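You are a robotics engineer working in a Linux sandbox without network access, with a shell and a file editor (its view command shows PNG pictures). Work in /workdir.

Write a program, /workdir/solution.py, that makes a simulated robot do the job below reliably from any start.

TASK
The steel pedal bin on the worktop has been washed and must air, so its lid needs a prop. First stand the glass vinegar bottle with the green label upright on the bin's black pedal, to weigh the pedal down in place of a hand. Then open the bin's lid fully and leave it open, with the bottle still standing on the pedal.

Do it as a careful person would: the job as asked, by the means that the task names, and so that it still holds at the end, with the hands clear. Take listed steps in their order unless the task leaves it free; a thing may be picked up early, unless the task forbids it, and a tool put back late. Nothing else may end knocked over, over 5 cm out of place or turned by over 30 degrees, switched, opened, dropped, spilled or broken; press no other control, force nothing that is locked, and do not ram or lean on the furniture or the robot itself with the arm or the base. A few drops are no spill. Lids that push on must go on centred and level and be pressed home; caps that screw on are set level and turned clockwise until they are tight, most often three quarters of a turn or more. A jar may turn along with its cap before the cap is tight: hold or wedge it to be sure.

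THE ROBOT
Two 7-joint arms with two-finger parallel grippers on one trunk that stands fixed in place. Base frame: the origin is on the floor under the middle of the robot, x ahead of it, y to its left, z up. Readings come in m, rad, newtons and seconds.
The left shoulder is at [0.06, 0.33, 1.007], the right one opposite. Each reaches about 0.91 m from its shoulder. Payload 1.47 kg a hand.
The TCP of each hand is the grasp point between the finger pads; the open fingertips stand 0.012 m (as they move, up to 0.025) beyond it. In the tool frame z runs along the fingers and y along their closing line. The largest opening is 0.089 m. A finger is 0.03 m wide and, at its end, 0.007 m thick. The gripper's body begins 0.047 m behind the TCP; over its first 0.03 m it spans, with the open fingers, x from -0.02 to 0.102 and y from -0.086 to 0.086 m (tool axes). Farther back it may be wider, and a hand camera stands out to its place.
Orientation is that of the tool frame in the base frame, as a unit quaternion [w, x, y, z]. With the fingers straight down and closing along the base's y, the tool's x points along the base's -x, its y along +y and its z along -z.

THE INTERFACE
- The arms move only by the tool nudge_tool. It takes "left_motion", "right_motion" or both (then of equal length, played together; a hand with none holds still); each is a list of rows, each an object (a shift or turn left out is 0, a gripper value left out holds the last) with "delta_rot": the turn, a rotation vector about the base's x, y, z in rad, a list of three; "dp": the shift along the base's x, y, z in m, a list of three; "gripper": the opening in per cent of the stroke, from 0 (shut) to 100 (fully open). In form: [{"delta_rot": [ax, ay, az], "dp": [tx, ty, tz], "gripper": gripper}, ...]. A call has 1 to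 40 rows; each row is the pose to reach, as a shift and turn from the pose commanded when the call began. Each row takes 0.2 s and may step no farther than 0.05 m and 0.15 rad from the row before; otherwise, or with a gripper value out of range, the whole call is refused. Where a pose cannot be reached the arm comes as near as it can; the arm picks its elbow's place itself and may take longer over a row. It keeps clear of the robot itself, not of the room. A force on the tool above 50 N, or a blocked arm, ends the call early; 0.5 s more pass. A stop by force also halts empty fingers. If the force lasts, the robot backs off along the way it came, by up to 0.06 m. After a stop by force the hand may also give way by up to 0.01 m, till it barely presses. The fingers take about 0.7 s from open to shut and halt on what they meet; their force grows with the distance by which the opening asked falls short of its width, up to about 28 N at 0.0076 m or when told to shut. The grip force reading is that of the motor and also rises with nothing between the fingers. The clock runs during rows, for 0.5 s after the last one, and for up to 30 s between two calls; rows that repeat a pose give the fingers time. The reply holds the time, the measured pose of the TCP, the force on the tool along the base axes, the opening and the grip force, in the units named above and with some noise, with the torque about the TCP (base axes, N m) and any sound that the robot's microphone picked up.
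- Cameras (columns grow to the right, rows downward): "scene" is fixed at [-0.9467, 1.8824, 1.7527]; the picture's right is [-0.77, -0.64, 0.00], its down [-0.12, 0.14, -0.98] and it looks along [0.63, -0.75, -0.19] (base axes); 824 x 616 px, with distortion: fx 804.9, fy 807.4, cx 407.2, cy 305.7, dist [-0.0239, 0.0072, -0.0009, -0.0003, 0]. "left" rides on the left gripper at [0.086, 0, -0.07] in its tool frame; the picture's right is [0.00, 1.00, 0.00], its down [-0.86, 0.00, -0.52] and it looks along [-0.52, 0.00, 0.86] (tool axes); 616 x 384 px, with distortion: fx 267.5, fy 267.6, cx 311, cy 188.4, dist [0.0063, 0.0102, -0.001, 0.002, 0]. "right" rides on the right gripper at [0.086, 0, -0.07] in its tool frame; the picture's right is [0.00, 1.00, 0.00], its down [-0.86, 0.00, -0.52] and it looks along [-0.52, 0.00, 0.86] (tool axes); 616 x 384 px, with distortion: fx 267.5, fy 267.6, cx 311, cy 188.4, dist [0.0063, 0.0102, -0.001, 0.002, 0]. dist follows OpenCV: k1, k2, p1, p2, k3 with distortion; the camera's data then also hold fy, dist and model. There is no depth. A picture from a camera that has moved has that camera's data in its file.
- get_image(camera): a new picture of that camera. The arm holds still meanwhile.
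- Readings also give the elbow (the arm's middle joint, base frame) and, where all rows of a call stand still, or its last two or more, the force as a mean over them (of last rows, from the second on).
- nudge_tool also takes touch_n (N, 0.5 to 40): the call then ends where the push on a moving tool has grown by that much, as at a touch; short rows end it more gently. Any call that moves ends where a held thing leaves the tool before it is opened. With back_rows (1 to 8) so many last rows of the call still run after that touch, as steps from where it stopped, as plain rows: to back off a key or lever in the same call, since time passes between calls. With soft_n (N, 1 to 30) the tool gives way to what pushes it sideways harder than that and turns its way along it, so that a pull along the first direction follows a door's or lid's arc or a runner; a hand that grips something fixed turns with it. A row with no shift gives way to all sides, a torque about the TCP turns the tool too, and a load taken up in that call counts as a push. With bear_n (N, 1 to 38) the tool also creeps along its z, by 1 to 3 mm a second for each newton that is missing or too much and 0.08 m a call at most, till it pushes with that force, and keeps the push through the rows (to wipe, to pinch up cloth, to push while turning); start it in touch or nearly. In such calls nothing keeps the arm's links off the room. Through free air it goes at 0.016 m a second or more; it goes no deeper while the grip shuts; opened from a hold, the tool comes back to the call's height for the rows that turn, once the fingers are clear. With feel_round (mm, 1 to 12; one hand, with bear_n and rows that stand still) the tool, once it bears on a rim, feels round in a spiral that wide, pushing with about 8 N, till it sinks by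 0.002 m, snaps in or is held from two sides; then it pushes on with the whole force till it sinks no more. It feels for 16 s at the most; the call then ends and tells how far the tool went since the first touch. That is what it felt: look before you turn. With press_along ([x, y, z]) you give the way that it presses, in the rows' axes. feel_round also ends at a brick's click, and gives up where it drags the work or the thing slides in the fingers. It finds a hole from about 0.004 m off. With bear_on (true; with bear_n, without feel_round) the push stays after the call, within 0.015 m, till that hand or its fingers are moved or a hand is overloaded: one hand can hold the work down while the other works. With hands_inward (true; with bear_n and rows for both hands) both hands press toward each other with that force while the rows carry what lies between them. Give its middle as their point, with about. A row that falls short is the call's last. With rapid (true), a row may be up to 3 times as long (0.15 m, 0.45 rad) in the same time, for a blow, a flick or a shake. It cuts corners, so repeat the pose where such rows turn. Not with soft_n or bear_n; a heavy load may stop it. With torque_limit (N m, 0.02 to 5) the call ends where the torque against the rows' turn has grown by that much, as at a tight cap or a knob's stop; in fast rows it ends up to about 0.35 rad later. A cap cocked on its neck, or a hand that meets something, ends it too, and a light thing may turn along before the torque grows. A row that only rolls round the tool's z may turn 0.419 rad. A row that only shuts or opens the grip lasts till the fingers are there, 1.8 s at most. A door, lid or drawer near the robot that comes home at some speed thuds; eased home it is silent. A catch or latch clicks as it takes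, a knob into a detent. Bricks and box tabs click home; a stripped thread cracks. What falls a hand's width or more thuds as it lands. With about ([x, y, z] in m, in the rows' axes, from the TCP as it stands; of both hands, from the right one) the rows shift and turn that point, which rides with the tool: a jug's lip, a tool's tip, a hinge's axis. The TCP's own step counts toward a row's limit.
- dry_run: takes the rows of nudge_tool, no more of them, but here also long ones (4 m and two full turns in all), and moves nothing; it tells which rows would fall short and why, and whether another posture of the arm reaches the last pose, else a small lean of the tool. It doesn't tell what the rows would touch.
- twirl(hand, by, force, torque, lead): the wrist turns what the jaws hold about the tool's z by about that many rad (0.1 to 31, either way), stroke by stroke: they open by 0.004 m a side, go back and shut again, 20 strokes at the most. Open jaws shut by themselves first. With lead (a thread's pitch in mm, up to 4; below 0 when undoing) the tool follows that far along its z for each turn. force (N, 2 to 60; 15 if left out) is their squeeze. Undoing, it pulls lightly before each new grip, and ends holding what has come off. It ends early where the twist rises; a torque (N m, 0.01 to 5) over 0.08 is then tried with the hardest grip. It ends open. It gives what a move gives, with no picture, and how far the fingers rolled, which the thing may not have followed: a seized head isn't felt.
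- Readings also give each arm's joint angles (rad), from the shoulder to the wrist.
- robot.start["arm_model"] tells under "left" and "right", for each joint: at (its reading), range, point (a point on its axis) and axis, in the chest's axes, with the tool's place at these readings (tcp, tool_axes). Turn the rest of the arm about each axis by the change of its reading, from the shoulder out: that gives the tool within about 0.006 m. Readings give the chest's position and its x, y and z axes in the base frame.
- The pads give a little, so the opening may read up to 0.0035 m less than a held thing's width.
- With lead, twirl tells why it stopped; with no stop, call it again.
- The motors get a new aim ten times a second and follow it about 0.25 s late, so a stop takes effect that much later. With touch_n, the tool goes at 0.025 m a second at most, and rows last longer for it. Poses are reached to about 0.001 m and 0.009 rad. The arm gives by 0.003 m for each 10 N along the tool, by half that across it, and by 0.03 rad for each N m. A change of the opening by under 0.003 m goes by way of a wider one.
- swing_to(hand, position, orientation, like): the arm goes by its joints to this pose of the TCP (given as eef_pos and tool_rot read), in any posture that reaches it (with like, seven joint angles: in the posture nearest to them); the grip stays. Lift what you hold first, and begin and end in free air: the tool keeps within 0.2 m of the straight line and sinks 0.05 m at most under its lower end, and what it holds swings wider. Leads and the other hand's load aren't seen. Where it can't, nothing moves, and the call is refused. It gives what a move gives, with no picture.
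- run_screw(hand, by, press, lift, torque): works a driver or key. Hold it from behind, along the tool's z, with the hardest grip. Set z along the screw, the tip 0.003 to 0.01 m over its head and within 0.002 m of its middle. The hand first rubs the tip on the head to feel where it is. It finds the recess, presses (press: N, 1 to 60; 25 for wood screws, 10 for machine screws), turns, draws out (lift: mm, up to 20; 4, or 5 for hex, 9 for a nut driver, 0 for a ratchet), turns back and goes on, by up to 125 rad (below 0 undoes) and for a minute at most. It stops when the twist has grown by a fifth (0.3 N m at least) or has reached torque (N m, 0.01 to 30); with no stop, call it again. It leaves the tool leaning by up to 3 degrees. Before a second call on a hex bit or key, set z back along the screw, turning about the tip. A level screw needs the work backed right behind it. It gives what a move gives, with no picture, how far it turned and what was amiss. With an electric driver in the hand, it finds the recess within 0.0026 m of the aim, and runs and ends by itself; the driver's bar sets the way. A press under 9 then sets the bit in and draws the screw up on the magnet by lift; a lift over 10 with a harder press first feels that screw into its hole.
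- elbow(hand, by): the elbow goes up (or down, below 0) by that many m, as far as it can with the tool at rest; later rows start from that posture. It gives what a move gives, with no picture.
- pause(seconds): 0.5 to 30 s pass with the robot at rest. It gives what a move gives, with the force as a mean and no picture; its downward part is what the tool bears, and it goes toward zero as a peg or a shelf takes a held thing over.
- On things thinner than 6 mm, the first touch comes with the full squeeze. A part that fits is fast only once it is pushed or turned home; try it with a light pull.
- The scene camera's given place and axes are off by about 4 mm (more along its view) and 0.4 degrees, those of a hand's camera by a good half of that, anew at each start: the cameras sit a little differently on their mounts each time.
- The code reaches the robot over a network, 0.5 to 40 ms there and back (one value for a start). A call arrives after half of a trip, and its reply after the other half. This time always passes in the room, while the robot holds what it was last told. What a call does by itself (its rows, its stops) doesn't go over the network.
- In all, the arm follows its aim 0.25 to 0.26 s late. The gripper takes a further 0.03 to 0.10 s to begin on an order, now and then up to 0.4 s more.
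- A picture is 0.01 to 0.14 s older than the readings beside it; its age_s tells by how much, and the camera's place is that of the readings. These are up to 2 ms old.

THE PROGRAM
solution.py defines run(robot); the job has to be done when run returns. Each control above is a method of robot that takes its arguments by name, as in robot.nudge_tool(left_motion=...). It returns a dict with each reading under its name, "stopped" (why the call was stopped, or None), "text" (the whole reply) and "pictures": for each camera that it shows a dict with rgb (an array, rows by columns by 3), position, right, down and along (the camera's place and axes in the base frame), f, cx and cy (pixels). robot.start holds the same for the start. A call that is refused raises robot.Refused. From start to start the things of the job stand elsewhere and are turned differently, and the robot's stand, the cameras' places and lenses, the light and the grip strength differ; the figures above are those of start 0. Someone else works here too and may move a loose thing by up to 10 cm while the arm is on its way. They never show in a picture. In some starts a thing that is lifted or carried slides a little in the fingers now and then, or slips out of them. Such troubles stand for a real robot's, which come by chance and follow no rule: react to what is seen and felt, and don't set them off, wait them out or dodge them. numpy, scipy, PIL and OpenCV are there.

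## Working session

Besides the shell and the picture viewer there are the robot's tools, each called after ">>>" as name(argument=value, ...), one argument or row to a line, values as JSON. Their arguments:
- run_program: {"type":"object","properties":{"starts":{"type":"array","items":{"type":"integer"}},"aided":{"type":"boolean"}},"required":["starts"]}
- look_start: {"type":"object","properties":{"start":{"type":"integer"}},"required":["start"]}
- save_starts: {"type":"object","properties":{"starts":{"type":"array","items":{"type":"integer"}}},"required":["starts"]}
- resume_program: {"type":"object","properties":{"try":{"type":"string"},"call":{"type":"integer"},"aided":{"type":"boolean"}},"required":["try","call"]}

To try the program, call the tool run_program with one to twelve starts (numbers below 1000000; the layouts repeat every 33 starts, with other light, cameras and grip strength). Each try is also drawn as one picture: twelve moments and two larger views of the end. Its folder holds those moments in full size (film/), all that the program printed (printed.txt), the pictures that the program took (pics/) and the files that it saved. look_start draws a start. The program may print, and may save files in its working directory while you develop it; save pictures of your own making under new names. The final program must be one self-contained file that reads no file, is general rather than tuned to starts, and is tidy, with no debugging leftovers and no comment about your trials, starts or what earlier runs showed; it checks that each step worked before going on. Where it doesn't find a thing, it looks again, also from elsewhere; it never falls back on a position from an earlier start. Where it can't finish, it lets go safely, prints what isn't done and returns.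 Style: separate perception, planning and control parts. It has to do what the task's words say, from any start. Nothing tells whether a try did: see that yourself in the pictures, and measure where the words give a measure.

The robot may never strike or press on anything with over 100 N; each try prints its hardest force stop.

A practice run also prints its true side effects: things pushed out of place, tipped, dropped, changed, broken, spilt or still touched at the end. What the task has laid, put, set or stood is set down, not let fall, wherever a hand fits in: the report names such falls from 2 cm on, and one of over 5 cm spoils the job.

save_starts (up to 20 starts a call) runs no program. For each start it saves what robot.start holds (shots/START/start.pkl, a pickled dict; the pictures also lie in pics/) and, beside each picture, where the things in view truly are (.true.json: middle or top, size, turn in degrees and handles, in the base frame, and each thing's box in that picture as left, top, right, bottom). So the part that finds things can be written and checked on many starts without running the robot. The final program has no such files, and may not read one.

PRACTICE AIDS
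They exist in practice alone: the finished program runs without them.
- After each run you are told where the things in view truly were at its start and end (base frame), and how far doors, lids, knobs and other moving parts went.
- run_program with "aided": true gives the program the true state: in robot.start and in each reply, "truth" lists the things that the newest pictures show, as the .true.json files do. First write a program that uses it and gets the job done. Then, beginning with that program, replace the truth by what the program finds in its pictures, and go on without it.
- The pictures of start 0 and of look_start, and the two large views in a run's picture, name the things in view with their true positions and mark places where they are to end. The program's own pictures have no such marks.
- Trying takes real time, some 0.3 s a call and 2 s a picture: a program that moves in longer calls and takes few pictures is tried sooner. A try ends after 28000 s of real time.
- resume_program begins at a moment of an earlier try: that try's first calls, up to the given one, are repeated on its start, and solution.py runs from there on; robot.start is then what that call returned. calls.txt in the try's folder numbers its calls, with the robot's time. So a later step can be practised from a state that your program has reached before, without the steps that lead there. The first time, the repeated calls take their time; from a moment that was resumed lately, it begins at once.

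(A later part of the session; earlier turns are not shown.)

>>> run_program(
  starts=[3014,3015,3016,3017,3018,3019,3020,3021,3022,3023,3024],
)

```text
start 3014: the program ran to its end; ended at 148 s after 48 calls; force stops 0; side effects: none; picture: runs/025_start3014/film.png
truly, at the start (base frame, m): condiment bottle middle [0.259, 0.811, 1.03], turned 13.0 degrees; pedal middle [0.05, 0.69, 0.953], turned to -0.0 degrees (shut 0.0, open 6.0); pedal bin lid middle [0.05, 0.839, 1.277], turned to -0.0 degrees (shut 0.0, open 94.0); pedal bin middle [0.05, 0.84, 1.086], turned 0.0 degrees
truly, at the end (base frame, m): condiment bottle middle [0.072, 0.676, 1.046], turned 9.0 degrees; pedal middle [0.05, 0.691, 0.925], turned to 6.5 degrees (shut 0.0, open 6.0); pedal bin lid middle [0.05, 0.988, 1.388], turned to 94.0 degrees (shut 0.0, open 94.0); lid middle [0.072, 0.663, 1.156], turned 9.0 degrees
truly, parts that move: pedal turns from 0 (shut) to 6 (open) degrees: -0 at the start, -0 to 6.5 on the way, 6.5 at the end; pedal bin lid turns from 0 (shut) to 94 (open) degrees: -0 at the start, -0 to 94 on the way, 94 at the end; middle drawer slides from 0 (shut) to 380 (open) mm: 0 at the start, 0 to 0 on the way, 0 at the end; plate cupboard door turns from 0 (shut) to 92 (open) degrees: 0 at the start, 0 to 0 on the way, 0 at the end
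Done: the bottle stands on the pedal and the lid is fully open.

start 3015: the program ran to its end; ended at 141 s after 46 calls; force stops 0; side effects: none; picture: runs/025_start3015/film.png
truly, at the start (base frame, m): condiment bottle middle [0.526, -0.746, 1.03], turned 64.0 degrees; pedal middle [0.44, -0.3, 0.953], turned to -0.0 degrees (shut 0.0, open 6.0); pedal bin lid middle [0.589, -0.3, 1.277], turned to -0.0 degrees (shut 0.0, open 94.0); pedal bin middle [0.59, -0.3, 1.086], turned -90.0 degrees
truly, at the end (base frame, m): condiment bottle middle [0.424, -0.313, 1.046], turned 102.0 degrees; pedal middle [0.441, -0.3, 0.925], turned to 6.5 degrees (shut 0.0, open 6.0); pedal bin lid middle [0.738, -0.3, 1.388], turned to 94.0 degrees (shut 0.0, open 94.0); lid middle [0.412, -0.313, 1.156], turned 102.0 degrees
truly, parts that move: pedal turns from 0 (shut) to 6 (open) degrees: -0 at the start, -0 to 6.5 on the way, 6.5 at the end; pedal bin lid turns from 0 (shut) to 94 (open) degrees: -0 at the start, -0 to 94 on the way, 94 at the end; plate cupboard door turns from 0 (shut) to 92 (open) degrees: 0 at the start, 0 to 0 on the way, 0 at the end
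Done: the bottle stands on the pedal and the lid is fully open.

start 3016: the program ran to its end; ended at 141 s after 54 calls; force stops 0; side effects: none; picture: runs/025_start3016/film.png
truly, at the start (base frame, m): condiment bottle middle [0.384, -0.672, 1.03], turned -132.0 degrees; pedal middle [0.523, -0.382, 0.953], turned to -0.0 degrees (shut 0.0, open 6.0); pedal bin lid middle [0.629, -0.487, 1.277], turned to -0.0 degrees (shut 0.0, open 94.0); lid middle [0.384, -0.672, 1.141], turned -132.0 degrees; pedal bin middle [0.629, -0.488, 1.086], turned -135.0 degrees
truly, at the end (base frame, m): condiment bottle middle [0.501, -0.384, 1.046], turned -131.0 degrees; pedal middle [0.524, -0.383, 0.925], turned to 6.5 degrees (shut 0.0, open 6.0); pedal bin lid middle [0.734, -0.593, 1.388], turned to 94.0 degrees (shut 0.0, open 94.0); lid middle [0.492, -0.375, 1.156], turned -131.0 degrees
truly, parts that move: pedal turns from 0 (shut) to 6 (open) degrees: -0 at the start, -0 to 6.5 on the way, 6.5 at the end; pedal bin lid turns from 0 (shut) to 94 (open) degrees: -0 at the start, -0 to 94 on the way, 94 at the end; middle drawer slides from 0 (shut) to 380 (open) mm: 0 at the start, 0 to 0 on the way, 0 at the end; plate cupboard door turns from 0 (shut) to 92 (open) degrees: 0 at the start, 0 to 0 on the way, 0 at the end
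Done: the bottle stands on the pedal and the lid is fully open.

start 3017: the program ran to its end; ended at 142 s after 47 calls; force stops 0; side effects: none; picture: runs/025_start3017/film.png
truly, at the start (base frame, m): condiment bottle middle [0.8, 0.086, 1.03], turned -124.0 degrees; pedal middle [0.453, 0.382, 0.953], turned to -0.0 degrees (shut 0.0, open 6.0); pedal bin lid middle [0.558, 0.487, 1.277], turned to -0.0 degrees (shut 0.0, open 94.0); pedal bin middle [0.559, 0.488, 1.086], turned -45.0 degrees
truly, at the end (base frame, m): condiment bottle middle [0.45, 0.362, 1.046], turned -92.0 degrees; pedal middle [0.453, 0.383, 0.925], turned to 6.5 degrees (shut 0.0, open 6.0); pedal bin lid middle [0.663, 0.593, 1.388], turned to 94.0 degrees (shut 0.0, open 94.0); lid middle [0.441, 0.354, 1.156], turned -92.0 degrees
truly, parts that move: pedal turns from 0 (shut) to 6 (open) degrees: -0 at the start, -0 to 6.5 on the way, 6.5 at the end; pedal bin lid turns from 0 (shut) to 94 (open) degrees: -0 at the start, -0 to 94 on the way, 94 at the end; middle drawer slides from 0 (shut) to 380 (open) mm: 0 at the start, 0 to 0 on the way, 0 at the end; plate cupboard door turns from 0 (shut) to 92 (open) degrees: 0 at the start, 0 to 0 on the way, 0 at the end
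Done: the bottle stands on the pedal and the lid is fully open.

start 3018: the program ran to its end; ended at 146 s after 51 calls; force stops 0; side effects: none; picture: runs/025_start3018/film.png
truly, at the start (base frame, m): condiment bottle middle [0.748, 0.303, 1.03], turned 175.0 degrees; pedal middle [0.453, 0.453, 0.953], turned to -0.0 degrees (shut 0.0, open 6.0); pedal bin lid middle [0.558, 0.558, 1.277], turned to -0.0 degrees (shut 0.0, open 94.0); pedal bin middle [0.559, 0.559, 1.086], turned -45.0 degrees; lid middle [0.748, 0.303, 1.141], turned 175.0 degrees
truly, at the end (base frame, m): condiment bottle middle [0.449, 0.434, 1.046], turned 176.0 degrees; pedal middle [0.453, 0.453, 0.925], turned to 6.5 degrees (shut 0.0, open 6.0); pedal bin lid middle [0.663, 0.663, 1.388], turned to 94.0 degrees (shut 0.0, open 94.0); lid middle [0.44, 0.425, 1.156], turned 176.0 degrees
truly, parts that move: pedal turns from 0 (shut) to 6 (open) degrees: -0 at the start, -0 to 6.5 on the way, 6.5 at the end; pedal bin lid turns from 0 (shut) to 94 (open) degrees: -0 at the start, -0 to 94 on the way, 94 at the end; middle drawer slides from 0 (shut) to 380 (open) mm: 0 at the start, 0 to 0 on the way, 0 at the end; plate cupboard door turns from 0 (shut) to 92 (open) degrees: 0 at the start, 0 to 0 on the way, 0 at the end
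Done: the bottle stands on the pedal and the lid is fully open.

start 3019: the program ran to its end; ended at 133 s after 47 calls; force stops 0; side effects: none; picture: runs/025_start3019/film.png
truly, at the start (base frame, m): condiment bottle middle [0.399, -0.614, 1.03], turned -20.0 degrees; pedal middle [0.453, -0.382, 0.953], turned to -0.0 degrees (shut 0.0, open 6.0); pedal bin lid middle [0.558, -0.487, 1.277], turned to -0.0 degrees (shut 0.0, open 94.0); lid middle [0.399, -0.614, 1.141], turned -20.0 degrees; pedal bin middle [0.559, -0.488, 1.086], turned -135.0 degrees
truly, at the end (base frame, m): condiment bottle middle [0.431, -0.383, 1.046], turned -23.0 degrees; pedal middle [0.454, -0.383, 0.925], turned to 6.5 degrees (shut 0.0, open 6.0); pedal bin lid middle [0.663, -0.593, 1.388], turned to 94.0 degrees (shut 0.0, open 94.0); lid middle [0.422, -0.374, 1.156], turned -23.0 degrees
truly, parts that move: pedal turns from 0 (shut) to 6 (open) degrees: -0 at the start, -0 to 6.5 on the way, 6.5 at the end; pedal bin lid turns from 0 (shut) to 94 (open) degrees: -0 at the start, -0 to 94 on the way, 94 at the end; plate cupboard door turns from 0 (shut) to 92 (open) degrees: 0 at the start, 0 to 0 on the way, 0 at the end
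Done: the bottle stands on the pedal and the lid is fully open.

start 3020: the program ran to its end; ended at 135 s after 48 calls; force stops 0; side effects: none; picture: runs/025_start3020/film.png
truly, at the start (base frame, m): condiment bottle middle [0.637, 0.452, 1.03], turned -83.0 degrees; pedal middle [0.382, 0.523, 0.953], turned to -0.0 degrees (shut 0.0, open 6.0); pedal bin lid middle [0.487, 0.629, 1.277], turned to -0.0 degrees (shut 0.0, open 94.0); lid middle [0.637, 0.452, 1.141], turned -83.0 degrees; pedal bin middle [0.488, 0.629, 1.086], turned -45.0 degrees
truly, at the end (base frame, m): condiment bottle middle [0.38, 0.503, 1.046], turned -83.0 degrees; pedal middle [0.383, 0.524, 0.925], turned to 6.5 degrees (shut 0.0, open 6.0); pedal bin lid middle [0.593, 0.734, 1.388], turned to 94.0 degrees (shut 0.0, open 94.0); lid middle [0.371, 0.494, 1.156], turned -83.0 degrees
truly, parts that move: pedal turns from 0 (shut) to 6 (open) degrees: -0 at the start, -0 to 6.5 on the way, 6.5 at the end; pedal bin lid turns from 0 (shut) to 94 (open) degrees: -0 at the start, -0 to 94 on the way, 94 at the end; middle drawer slides from 0 (shut) to 380 (open) mm: 0 at the start, 0 to 0 on the way, 0 at the end; plate cupboard door turns from 0 (shut) to 92 (open) degrees: 0 at the start, 0 to 0 on the way, 0 at the end
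Done: the bottle stands on the pedal and the lid is fully open.

start 3021: the program ran to its end; ended at 146 s after 53 calls; force stops 0; side effects: none; picture: runs/025_start3021/film.png
truly, at the start (base frame, m): condiment bottle middle [0.848, 0.228, 1.03], turned -151.0 degrees; pedal middle [0.523, 0.382, 0.953], turned to -0.0 degrees (shut 0.0, open 6.0); pedal bin lid middle [0.629, 0.487, 1.277], turned to -0.0 degrees (shut 0.0, open 94.0); pedal bin middle [0.629, 0.488, 1.086], turned -45.0 degrees
truly, at the end (base frame, m): condiment bottle middle [0.522, 0.359, 1.045], turned -129.0 degrees; pedal middle [0.524, 0.383, 0.925], turned to 6.5 degrees (shut 0.0, open 6.0); pedal bin lid middle [0.734, 0.593, 1.388], turned to 94.0 degrees (shut 0.0, open 94.0); lid middle [0.513, 0.35, 1.156], turned -129.0 degrees
truly, parts that move: pedal turns from 0 (shut) to 6 (open) degrees: -0 at the start, -0 to 6.5 on the way, 6.5 at the end; pedal bin lid turns from 0 (shut) to 94 (open) degrees: -0 at the start, -0 to 94 on the way, 94 at the end; middle drawer slides from 0 (shut) to 380 (open) mm: 0 at the start, 0 to 0 on the way, 0 at the end; plate cupboard door turns from 0 (shut) to 92 (open) degrees: 0 at the start, 0 to 0 on the way, 0 at the end
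Done: the bottle stands on the pedal and the lid is fully open.

start 3022: the program ran to its end; ended at 138 s after 54 calls; force stops 0; side effects: none; picture: runs/025_start3022/film.png
truly, at the start (base frame, m): condiment bottle middle [0.655, 0.269, 1.03], turned 9.0 degrees; pedal middle [0.453, 0.382, 0.953], turned to -0.0 degrees (shut 0.0, open 6.0); pedal bin lid middle [0.558, 0.487, 1.277], turned to -0.0 degrees (shut 0.0, open 94.0); lid middle [0.655, 0.269, 1.141], turned 9.0 degrees; pedal bin middle [0.559, 0.488, 1.086], turned -45.0 degrees
truly, at the end (base frame, m): condiment bottle middle [0.452, 0.361, 1.046], turned 14.0 degrees; pedal middle [0.454, 0.383, 0.925], turned to 6.5 degrees (shut 0.0, open 6.0); pedal bin lid middle [0.663, 0.593, 1.388], turned to 94.0 degrees (shut 0.0, open 94.0); lid middle [0.443, 0.352, 1.156], turned 14.0 degrees
truly, parts that move: pedal turns from 0 (shut) to 6 (open) degrees: -0 at the start, -0 to 6.5 on the way, 6.5 at the end; pedal bin lid turns from 0 (shut) to 94 (open) degrees: -0 at the start, -0 to 94 on the way, 94 at the end; middle drawer slides from 0 (shut) to 380 (open) mm: 0 at the start, 0 to 0 on the way, 0 at the end; plate cupboard door turns from 0 (shut) to 92 (open) degrees: 0 at the start, 0 to 0 on the way, 0 at the end
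Done: the bottle stands on the pedal and the lid is fully open.

start 3023: the program ran to its end; ended at 138 s after 47 calls; force stops 0; side effects: none; picture: runs/025_start3023/film.png
truly, at the start (base frame, m): condiment bottle middle [0.815, 0.344, 1.03], turned 34.0 degrees; pedal middle [0.453, 0.523, 0.953], turned to -0.0 degrees (shut 0.0, open 6.0); pedal bin lid middle [0.558, 0.629, 1.277], turned to -0.0 degrees (shut 0.0, open 94.0); pedal bin middle [0.559, 0.629, 1.086], turned -45.0 degrees
truly, at the end (base frame, m): condiment bottle middle [0.455, 0.5, 1.046], turned 64.0 degrees; pedal middle [0.453, 0.524, 0.925], turned to 6.5 degrees (shut 0.0, open 6.0); pedal bin lid middle [0.663, 0.734, 1.388], turned to 94.0 degrees (shut 0.0, open 94.0); lid middle [0.446, 0.492, 1.156], turned 64.0 degrees
truly, parts that move: pedal turns from 0 (shut) to 6 (open) degrees: -0 at the start, -0 to 6.5 on the way, 6.5 at the end; pedal bin lid turns from 0 (shut) to 94 (open) degrees: -0 at the start, -0 to 94 on the way, 94 at the end; middle drawer slides from 0 (shut) to 380 (open) mm: 0 at the start, 0 to 0 on the way, 0 at the end; plate cupboard door turns from 0 (shut) to 92 (open) degrees: 0 at the start, 0 to 0 on the way, 0 at the end
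Done: the bottle stands on the pedal and the lid is fully open.

start 3024: the program ran to its end; ended at 145 s after 50 calls; force stops 0; side effects: none; picture: runs/025_start3024/film.png
truly, at the start (base frame, m): condiment bottle middle [0.848, 0.202, 1.03], turned 115.0 degrees; pedal middle [0.523, 0.382, 0.953], turned to -0.0 degrees (shut 0.0, open 6.0); pedal bin lid middle [0.629, 0.487, 1.277], turned to -0.0 degrees (shut 0.0, open 94.0); pedal bin middle [0.629, 0.488, 1.086], turned -45.0 degrees
truly, at the end (base frame, m): condiment bottle middle [0.523, 0.36, 1.046], turned 122.0 degrees; pedal middle [0.524, 0.383, 0.925], turned to 6.5 degrees (shut 0.0, open 6.0); pedal bin lid middle [0.734, 0.593, 1.388], turned to 94.0 degrees (shut 0.0, open 94.0); lid middle [0.514, 0.351, 1.156], turned 122.0 degrees
truly, parts that move: pedal turns from 0 (shut) to 6 (open) degrees: -0 at the start, -0 to 6.5 on the way, 6.5 at the end; pedal bin lid turns from 0 (shut) to 94 (open) degrees: -0 at the start, -0 to 94 on the way, 94 at the end; middle drawer slides from 0 (shut) to 380 (open) mm: 0 at the start, 0 to 0 on the way, 0 at the end; plate cupboard door turns from 0 (shut) to 92 (open) degrees: 0 at the start, 0 to 0 on the way, 0 at the end
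Done: the bottle stands on the pedal and the lid is fully open.
```

>>> run_program(
  starts=[3025,3026,3027,3028,3029,3030,3031,3032,3033,3034,3035],
)

```text
start 3025: the program ran to its end; ended at 142 s after 47 calls; force stops 0; side effects: none; picture: runs/026_start3025/film.png
truly, at the start (base frame, m): condiment bottle middle [0.596, 0.48, 1.03], turned -65.0 degrees; pedal middle [0.382, 0.523, 0.953], turned to -0.0 degrees (shut 0.0, open 6.0); pedal bin lid middle [0.487, 0.629, 1.277], turned to -0.0 degrees (shut 0.0, open 94.0); pedal bin middle [0.488, 0.629, 1.086], turned -45.0 degrees; fork middle [0.368, 0.898, 0.925], turned 123.0 degrees
truly, at the end (base frame, m): condiment bottle middle [0.382, 0.502, 1.046], turned -96.0 degrees; pedal middle [0.383, 0.524, 0.925], turned to 6.5 degrees (shut 0.0, open 6.0); pedal bin lid middle [0.593, 0.734, 1.388], turned to 94.0 degrees (shut 0.0, open 94.0); lid middle [0.373, 0.493, 1.156], turned -96.0 degrees
truly, parts that move: pedal turns from 0 (shut) to 6 (open) degrees: -0 at the start, -0 to 6.5 on the way, 6.5 at the end; pedal bin lid turns from 0 (shut) to 94 (open) degrees: -0 at the start, -0 to 94 on the way, 94 at the end; middle drawer slides from 0 (shut) to 380 (open) mm: 0 at the start, 0 to 0 on the way, 0 at the end; plate cupboard door turns from 0 (shut) to 92 (open) degrees: 0 at the start, 0 to 0 on the way, 0 at the end
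Done: the bottle stands on the pedal and the lid is fully open.

start 3026: the program ran to its end; ended at 151 s after 49 calls; force stops 0; side effects: none; picture: runs/026_start3026/film.png
truly, at the start (base frame, m): condiment bottle middle [0.357, 0.19, 1.03], turned -79.0 degrees; pedal middle [0.24, 0.6, 0.953], turned to -0.0 degrees (shut 0.0, open 6.0); pedal bin lid middle [0.389, 0.6, 1.277], turned to -0.0 degrees (shut 0.0, open 94.0); lid middle [0.357, 0.19, 1.141], turned -79.0 degrees; skimmer middle [0.49, 0.25, 0.923], turned -92.0 degrees; deep fryer plug middle [0.59, -0.496, 1.044], turned -180.0 degrees; pedal bin middle [0.39, 0.6, 1.086], turned -90.0 degrees; deep fryer heat dial middle [0.598, -0.215, 1.004], turned to 270.0 degrees (shut 270.0, open 0.0); sheet of paper towel middle [0.505, -0.11, 0.914]; raw fish steak middle [0.627, 0.363, 0.933], turned -65.0 degrees; raw fish steak middle [0.629, 0.3, 0.93], turned -18.0 degrees; raw fish steak middle [0.628, 0.237, 0.931], turned 29.0 degrees
truly, at the end (base frame, m): condiment bottle middle [0.225, 0.585, 1.046], turned 22.0 degrees; pedal middle [0.241, 0.6, 0.925], turned to 6.5 degrees (shut 0.0, open 6.0); pedal bin lid middle [0.538, 0.6, 1.388], turned to 94.0 degrees (shut 0.0, open 94.0); lid middle [0.213, 0.585, 1.156], turned 22.0 degrees; deep fryer plug middle [0.59, -0.496, 1.044], turned -180.0 degrees; deep fryer heat dial middle [0.598, -0.215, 1.004], turned to 270.0 degrees (shut 270.0, open 0.0); sheet of paper towel middle [0.505, -0.11, 0.914]
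truly, parts that move: pedal turns from 0 (shut) to 6 (open) degrees: -0 at the start, -0 to 6.5 on the way, 6.5 at the end; pedal bin lid turns from 0 (shut) to 94 (open) degrees: -0 at the start, -0 to 94 on the way, 94 at the end; deep fryer heat dial turns from 270 (shut) to 0 (open) degrees: 270 at the start, 270 to 270 on the way, 270 at the end; middle drawer slides from 0 (shut) to 380 (open) mm: 0 at the start, 0 to 0 on the way, 0 at the end; plate cupboard door turns from 0 (shut) to 92 (open) degrees: 0 at the start, 0 to 0 on the way, 0 at the end
Done: the bottle stands on the pedal and the lid is fully open.

start 3027: the program ran to its end; ended at 142 s after 48 calls; force stops 0; side effects: none; picture: runs/026_start3027/film.png
truly, at the start (base frame, m): condiment bottle middle [0.438, 0.669, 1.03], turned -3.0 degrees; pedal middle [0.05, 0.69, 0.953], turned to -0.0 degrees (shut 0.0, open 6.0); pedal bin lid middle [0.05, 0.839, 1.277], turned to -0.0 degrees (shut 0.0, open 94.0)
truly, at the end (base frame, m): condiment bottle middle [0.068, 0.675, 1.046], turned -13.0 degrees; pedal middle [0.05, 0.691, 0.925], turned to 6.5 degrees (shut 0.0, open 6.0); pedal bin lid middle [0.05, 0.988, 1.388], turned to 94.0 degrees (shut 0.0, open 94.0); lid middle [0.068, 0.663, 1.156], turned -13.0 degrees
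truly, parts that move: pedal turns from 0 (shut) to 6 (open) degrees: -0 at the start, -0 to 6.5 on the way, 6.5 at the end; pedal bin lid turns from 0 (shut) to 94 (open) degrees: -0 at the start, -0 to 94 on the way, 94 at the end; middle drawer slides from 0 (shut) to 380 (open) mm: 0 at the start, 0 to 0 on the way, 0 at the end; plate cupboard door turns from 0 (shut) to 92 (open) degrees: 0 at the start, 0 to 0 on the way, 0 at the end
Done: the bottle stands on the pedal and the lid is fully open.

start 3028: the program ran to its end; ended at 150 s after 52 calls; force stops 0; side effects: none; picture: runs/026_start3028/film.png
truly, at the start (base frame, m): condiment bottle middle [0.809, -0.129, 1.03], turned -31.0 degrees; pedal middle [0.488, 0.064, 0.953], turned to -0.0 degrees (shut 0.0, open 6.0); pedal bin lid middle [0.593, 0.169, 1.277], turned to -0.0 degrees (shut 0.0, open 94.0); fork middle [0.474, 0.438, 0.925], turned 123.0 degrees; pedal bin middle [0.594, 0.17, 1.086], turned -45.0 degrees
truly, at the end (base frame, m): condiment bottle middle [0.491, 0.039, 1.046], turned -14.0 degrees; pedal middle [0.489, 0.065, 0.925], turned to 6.5 degrees (shut 0.0, open 6.0); pedal bin lid middle [0.699, 0.274, 1.388], turned to 94.0 degrees (shut 0.0, open 94.0); lid middle [0.482, 0.03, 1.156], turned -14.0 degrees
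truly, parts that move: pedal turns from 0 (shut) to 6 (open) degrees: -0 at the start, -0 to 6.5 on the way, 6.5 at the end; pedal bin lid turns from 0 (shut) to 94 (open) degrees: -0 at the start, -0 to 94 on the way, 94 at the end; middle drawer slides from 0 (shut) to 380 (open) mm: 0 at the start, 0 to 0 on the way, 0 at the end; plate cupboard door turns from 0 (shut) to 92 (open) degrees: 0 at the start, 0 to 0 on the way, 0 at the end
Done: the bottle stands on the pedal and the lid is fully open.

start 3029: the program ran to its end; ended at 141 s after 47 calls; force stops 0; side effects: none; picture: runs/026_start3029/film.png
truly, at the start (base frame, m): condiment bottle middle [0.194, -0.677, 1.03], turned 36.0 degrees; pedal middle [0.523, -0.382, 0.953], turned to -0.0 degrees (shut 0.0, open 6.0); pedal bin lid middle [0.629, -0.487, 1.277], turned to -0.0 degrees (shut 0.0, open 94.0); lid middle [0.194, -0.677, 1.141], turned 36.0 degrees; pedal bin middle [0.629, -0.488, 1.086], turned -135.0 degrees
truly, at the end (base frame, m): condiment bottle middle [0.503, -0.38, 1.046], turned 57.0 degrees; pedal middle [0.524, -0.383, 0.925], turned to 6.5 degrees (shut 0.0, open 6.0); pedal bin lid middle [0.734, -0.593, 1.388], turned to 94.0 degrees (shut 0.0, open 94.0); lid middle [0.494, -0.372, 1.156], turned 57.0 degrees
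truly, parts that move: pedal turns from 0 (shut) to 6 (open) degrees: -0 at the start, -0 to 6.5 on the way, 6.5 at the end; pedal bin lid turns from 0 (shut) to 94 (open) degrees: -0 at the start, -0 to 94 on the way, 94 at the end; plate cupboard door turns from 0 (shut) to 92 (open) degrees: 0 at the start, 0 to 0 on the way, 0 at the end
Done: the bottle stands on the pedal and the lid is fully open.

start 3030: the program ran to its end; ended at 159 s after 53 calls; force stops 0; side effects: none; picture: runs/026_start3030/film.png
truly, at the start (base frame, m): condiment bottle middle [0.31, -0.763, 1.03], turned -45.0 degrees; pedal middle [0.382, -0.523, 0.953], turned to -0.0 degrees (shut 0.0, open 6.0); pedal bin lid middle [0.487, -0.629, 1.277], turned to -0.0 degrees (shut 0.0, open 94.0); pedal bin middle [0.488, -0.629, 1.086], turned -135.0 degrees; lid middle [0.31, -0.763, 1.141], turned -45.0 degrees
truly, at the end (base frame, m): condiment bottle middle [0.357, -0.53, 1.046], turned -44.0 degrees; pedal middle [0.383, -0.524, 0.925], turned to 6.5 degrees (shut 0.0, open 6.0); pedal bin lid middle [0.593, -0.734, 1.388], turned to 94.0 degrees (shut 0.0, open 94.0); lid middle [0.348, -0.521, 1.156], turned -44.0 degrees
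truly, parts that move: pedal turns from 0 (shut) to 6 (open) degrees: -0 at the start, -0 to 6.5 on the way, 6.5 at the end; pedal bin lid turns from 0 (shut) to 94 (open) degrees: -0 at the start, -0 to 94 on the way, 94 at the end; plate cupboard door turns from 0 (shut) to 92 (open) degrees: 0 at the start, 0 to 0 on the way, 0 at the end
Done: the bottle stands on the pedal and the lid is fully open.

start 3031: the program ran to its end; ended at 145 s after 55 calls; force stops 0; side effects: none; picture: runs/026_start3031/film.png
truly, at the start (base frame, m): condiment bottle middle [0.269, 0.745, 1.03], turned -18.0 degrees; pedal middle [0.0, 0.64, 0.953], turned to -0.0 degrees (shut 0.0, open 6.0); pedal bin lid middle [0.0, 0.789, 1.277], turned to -0.0 degrees (shut 0.0, open 94.0)
truly, at the end (base frame, m): condiment bottle middle [0.02, 0.626, 1.046], turned -52.0 degrees; pedal middle [0.0, 0.641, 0.925], turned to 6.5 degrees (shut 0.0, open 6.0); pedal bin lid middle [0.0, 0.938, 1.388], turned to 94.0 degrees (shut 0.0, open 94.0); lid middle [0.02, 0.613, 1.156], turned -52.0 degrees
truly, parts that move: pedal turns from 0 (shut) to 6 (open) degrees: -0 at the start, -0 to 6.5 on the way, 6.5 at the end; pedal bin lid turns from 0 (shut) to 94 (open) degrees: -0 at the start, -0 to 94 on the way, 94 at the end; middle drawer slides from 0 (shut) to 380 (open) mm: 0 at the start, 0 to 0 on the way, 0 at the end; plate cupboard door turns from 0 (shut) to 92 (open) degrees: 0 at the start, 0 to 0 on the way, 0 at the end
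Done: the bottle stands on the pedal and the lid is fully open.

start 3032: the program ran to its end; ended at 139 s after 49 calls; force stops 0; side effects: none; picture: runs/026_start3032/film.png
truly, at the start (base frame, m): condiment bottle middle [0.68, 0.257, 1.03], turned 119.0 degrees; pedal middle [0.453, 0.453, 0.953], turned to -0.0 degrees (shut 0.0, open 6.0); pedal bin lid middle [0.558, 0.558, 1.277], turned to -0.0 degrees (shut 0.0, open 94.0); lid middle [0.68, 0.257, 1.141], turned 119.0 degrees; pedal bin middle [0.559, 0.559, 1.086], turned -45.0 degrees
truly, at the end (base frame, m): condiment bottle middle [0.449, 0.434, 1.046], turned 110.0 degrees; pedal middle [0.453, 0.453, 0.925], turned to 6.5 degrees (shut 0.0, open 6.0); pedal bin lid middle [0.663, 0.663, 1.388], turned to 94.0 degrees (shut 0.0, open 94.0); lid middle [0.44, 0.425, 1.156], turned 110.0 degrees
truly, parts that move: pedal turns from 0 (shut) to 6 (open) degrees: -0 at the start, -0 to 6.5 on the way, 6.5 at the end; pedal bin lid turns from 0 (shut) to 94 (open) degrees: -0 at the start, -0 to 94 on the way, 94 at the end; middle drawer slides from 0 (shut) to 380 (open) mm: 0 at the start, 0 to 0 on the way, 0 at the end; plate cupboard door turns from 0 (shut) to 92 (open) degrees: 0 at the start, 0 to 0 on the way, 0 at the end
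Done: the bottle stands on the pedal and the lid is fully open.

start 3033: the program ran to its end; ended at 154 s after 50 calls; force stops 0; side effects: none; picture: runs/026_start3033/film.png
truly, at the start (base frame, m): condiment bottle middle [0.825, -0.152, 1.03], turned -12.0 degrees; pedal middle [0.523, 0.099, 0.953], turned to -0.0 degrees (shut 0.0, open 6.0); pedal bin lid middle [0.629, 0.204, 1.277], turned to -0.0 degrees (shut 0.0, open 94.0); fork middle [0.509, 0.474, 0.925], turned 123.0 degrees; pedal bin middle [0.629, 0.205, 1.086], turned -45.0 degrees
truly, at the end (base frame, m): condiment bottle middle [0.524, 0.077, 1.046], turned 2.0 degrees; pedal middle [0.524, 0.1, 0.925], turned to 6.5 degrees (shut 0.0, open 6.0); pedal bin lid middle [0.734, 0.31, 1.388], turned to 94.0 degrees (shut 0.0, open 94.0); lid middle [0.515, 0.068, 1.156], turned 2.0 degrees
truly, parts that move: pedal turns from 0 (shut) to 6 (open) degrees: -0 at the start, -0 to 6.5 on the way, 6.5 at the end; pedal bin lid turns from 0 (shut) to 94 (open) degrees: -0 at the start, -0 to 94 on the way, 94 at the end; middle drawer slides from 0 (shut) to 380 (open) mm: 0 at the start, 0 to 0 on the way, 0 at the end; plate cupboard door turns from 0 (shut) to 92 (open) degrees: 0 at the start, 0 to 0 on the way, 0 at the end
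Done: the bottle stands on the pedal and the lid is fully open.

start 3034: the program ran to its end; ended at 133 s after 45 calls; force stops 0; side effects: none; picture: runs/026_start3034/film.png
truly, at the start (base frame, m): condiment bottle middle [0.524, 0.243, 1.03], turned 129.0 degrees; pedal middle [0.44, 0.6, 0.953], turned to -0.0 degrees (shut 0.0, open 6.0); pedal bin lid middle [0.589, 0.6, 1.277], turned to -0.0 degrees (shut 0.0, open 94.0); lid middle [0.524, 0.243, 1.141], turned 129.0 degrees; pedal bin middle [0.59, 0.6, 1.086], turned -90.0 degrees
truly, at the end (base frame, m): condiment bottle middle [0.425, 0.586, 1.046], turned 139.0 degrees; pedal middle [0.441, 0.6, 0.925], turned to 6.5 degrees (shut 0.0, open 6.0); pedal bin lid middle [0.738, 0.6, 1.388], turned to 94.0 degrees (shut 0.0, open 94.0); lid middle [0.412, 0.586, 1.156], turned 139.0 degrees
truly, parts that move: pedal turns from 0 (shut) to 6 (open) degrees: -0 at the start, -0 to 6.5 on the way, 6.5 at the end; pedal bin lid turns from 0 (shut) to 94 (open) degrees: -0 at the start, -0 to 94 on the way, 94 at the end; middle drawer slides from 0 (shut) to 380 (open) mm: 0 at the start, 0 to 0 on the way, 0 at the end; plate cupboard door turns from 0 (shut) to 92 (open) degrees: 0 at the start, 0 to 0 on the way, 0 at the end
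Done: the bottle stands on the pedal and the lid is fully open.

start 3035: the program ran to its end; ended at 131 s after 46 calls; force stops 0; side effects: none; picture: runs/026_start3035/film.png
truly, at the start (base frame, m): condiment bottle middle [0.363, -0.67, 1.03], turned -123.0 degrees; pedal middle [0.453, -0.453, 0.953], turned to -0.0 degrees (shut 0.0, open 6.0); pedal bin lid middle [0.558, -0.558, 1.277], turned to -0.0 degrees (shut 0.0, open 94.0); lid middle [0.363, -0.67, 1.141], turned -123.0 degrees; pedal bin middle [0.559, -0.559, 1.086], turned -135.0 degrees
truly, at the end (base frame, m): condiment bottle middle [0.431, -0.452, 1.046], turned -124.0 degrees; pedal middle [0.454, -0.453, 0.925], turned to 6.5 degrees (shut 0.0, open 6.0); pedal bin lid middle [0.663, -0.663, 1.388], turned to 94.0 degrees (shut 0.0, open 94.0); lid middle [0.422, -0.443, 1.156], turned -124.0 degrees
truly, parts that move: pedal turns from 0 (shut) to 6 (open) degrees: -0 at the start, -0 to 6.5 on the way, 6.5 at the end; pedal bin lid turns from 0 (shut) to 94 (open) degrees: -0 at the start, -0 to 94 on the way, 94 at the end; middle drawer slides from 0 (shut) to 380 (open) mm: 0 at the start, 0 to 0 on the way, 0 at the end; plate cupboard door turns from 0 (shut) to 92 (open) degrees: 0 at the start, 0 to 0 on the way, 0 at the end
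Done: the bottle stands on the pedal and the lid is fully open.
```

View /workdir/runs/026_start3030/film.png

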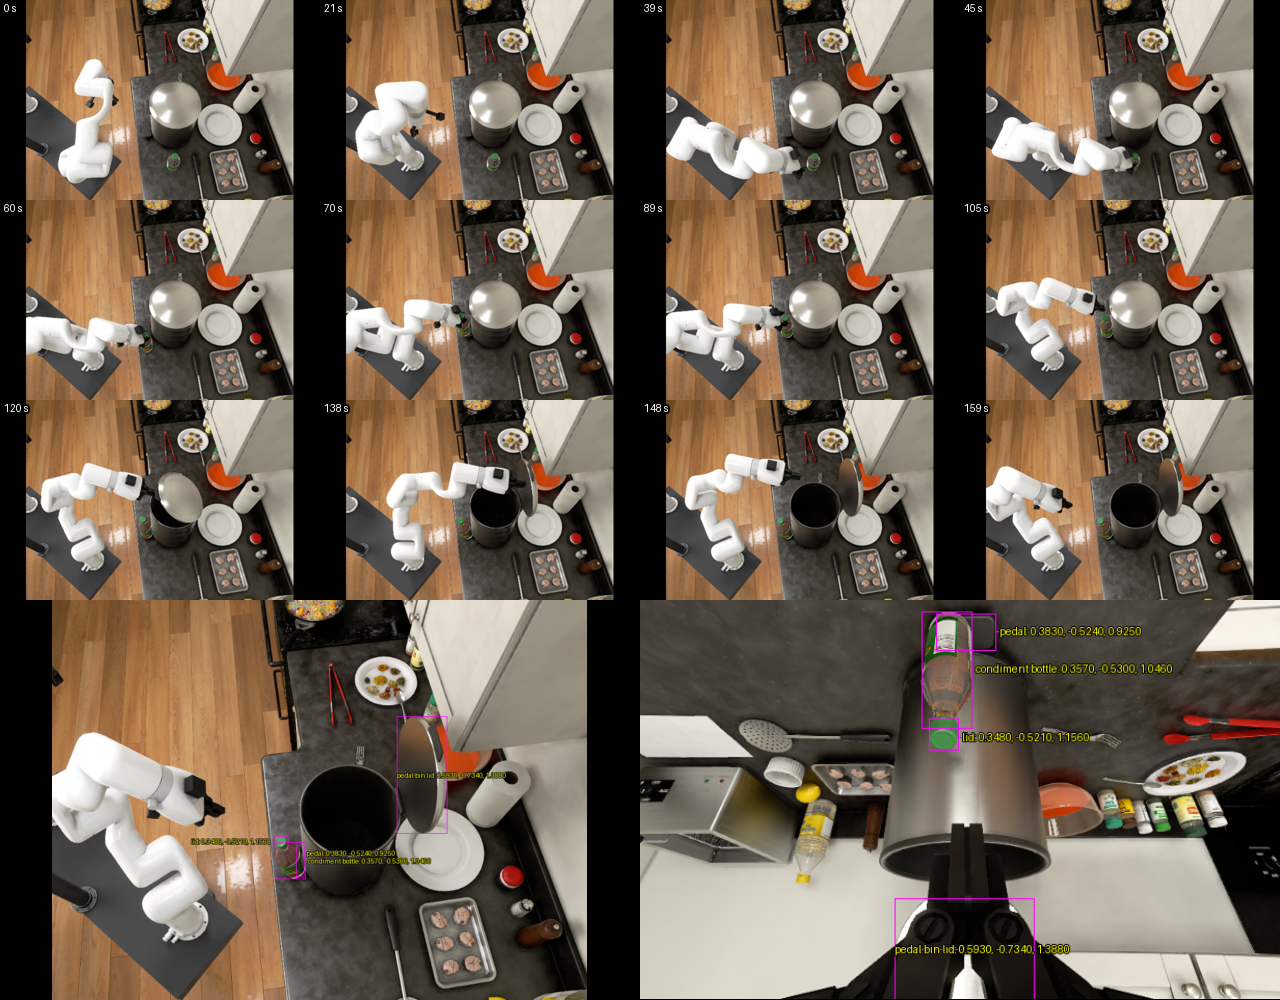

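```bash
cd /workdir; md5sum solution.py; grep -nE "open\(|NOTE|truth|pickle|json|imwrite|FAULT" solution.py; grep -n "print(" solution.py; cat runs/02[456]_*/printed.txt | sort | uniq -c; grep -n "#" solution.py | grep -v "====\|-----" | cut -c1-170
```

```text
a3c9b8b661d44a3ff72cc1f7d0ed9282  solution.py
1481:                print(f"Looking again: {setback}.")
1567:        print("Done: the bottle stands on the pedal and the lid is fully open.")
1572:        print(f"Not done: {missing} ({reason}).")
     33 Done: the bottle stands on the pedal and the lid is fully open.
20:# Shared geometry (m, rad). Places on the bin are given as (out, side, up): out from its
21:# axis toward the pedal, to the right as seen from the front, and up from the worktop.
27:WORKTOP_HEIGHT = 0.914  # standard height; the fit of the bin refines it
123:# Perception: things are found by laying the edges of their known shapes on the pictures
126:# An edge is a row of point (3), tangent (3) and kind. The kinds: any contrast; darker on
127:# its right-hand side in the picture; greener on that side.
129:FAINT = np.array([0.012, 0.02, 0.008])  # for each kind, the slope per pixel that counts half
565:    shut = lid_support(views, bin_, 0.0)  # the open bin's rim bears out a good part of this too
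570:# Planning
573:# Spheres round the links of the left arm, stretched upward, from its shoulder:
574:# link, x, y, z, radius. The right arm is its mirror image.
587:# Spheres round the hand in the tool frame: x, y, z, radius, share of the opening added to y.
595:# Smaller spheres along one finger, with y from its pad: x, y, z, radius.
609:ROUTE_BOWS = ((0, 0), (0.07, 0), (0.17, 0), (0.05, -0.08), (0.05, 0.1), (0.15, -0.08), (0.17, 0.12))  # up, outward
622:BEFORE_WALL = OVER_PEDAL + [0.005, 0, 0]  # where the wall is measured from
624:FOOT_SWING = np.radians(4.0)  # more than it takes to bring the foot from OVER_PEDAL to the wall
627:LID_RELEASED = np.radians(62)  # past the angle at which the bottle outweighs the lid
729:    others: np.ndarray  # spheres of the mast and the other arm
731:    surveyed: bool = True  # else anything as tall as the bottle may stand anywhere
732:    bottle: np.ndarray | None = None  # foot of the bottle, if it stands in the way
733:    lid: float | None = 0.0  # its angle; None while the hand moves it
740:            parts += [corner_distance(out - 0.24, up - 0.07),  # the worktop and low things on it
741:                      out + 0.21,  # tall things and cupboards at its back
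784:    route: list  # the poses that lead to the option's first pose
785:    moves_elbow: bool  # up or down, once there
786:    posture: np.ndarray  # the joints that this should give
926:    swivel: float  # about the vertical, on the way
927:    flank: int  # from which side the pedal is reached
928:    to_pedal: bool  # else the bottle is set down beside the pedal, to be taken anew
1003:    lever: float  # from the hinge to where the lid is pushed
1048:# Control
1052:LEAST_WEIGHT = 4.0  # N; a hand that bears less does not carry the bottle
1053:MOST_SLIDE = 0.008  # a bottle that has slid farther in the fingers is taken anew
1054:FARTHEST_OUT = 0.156  # a bottle farther from the wall would topple off the sunk pedal
1196:        self.hanging = self.taken  # both in the tool frame
1282:        self.bottle = None  # its foot, where it last stood
1285:        self.seat = None  # where on the bin it was seen standing
```

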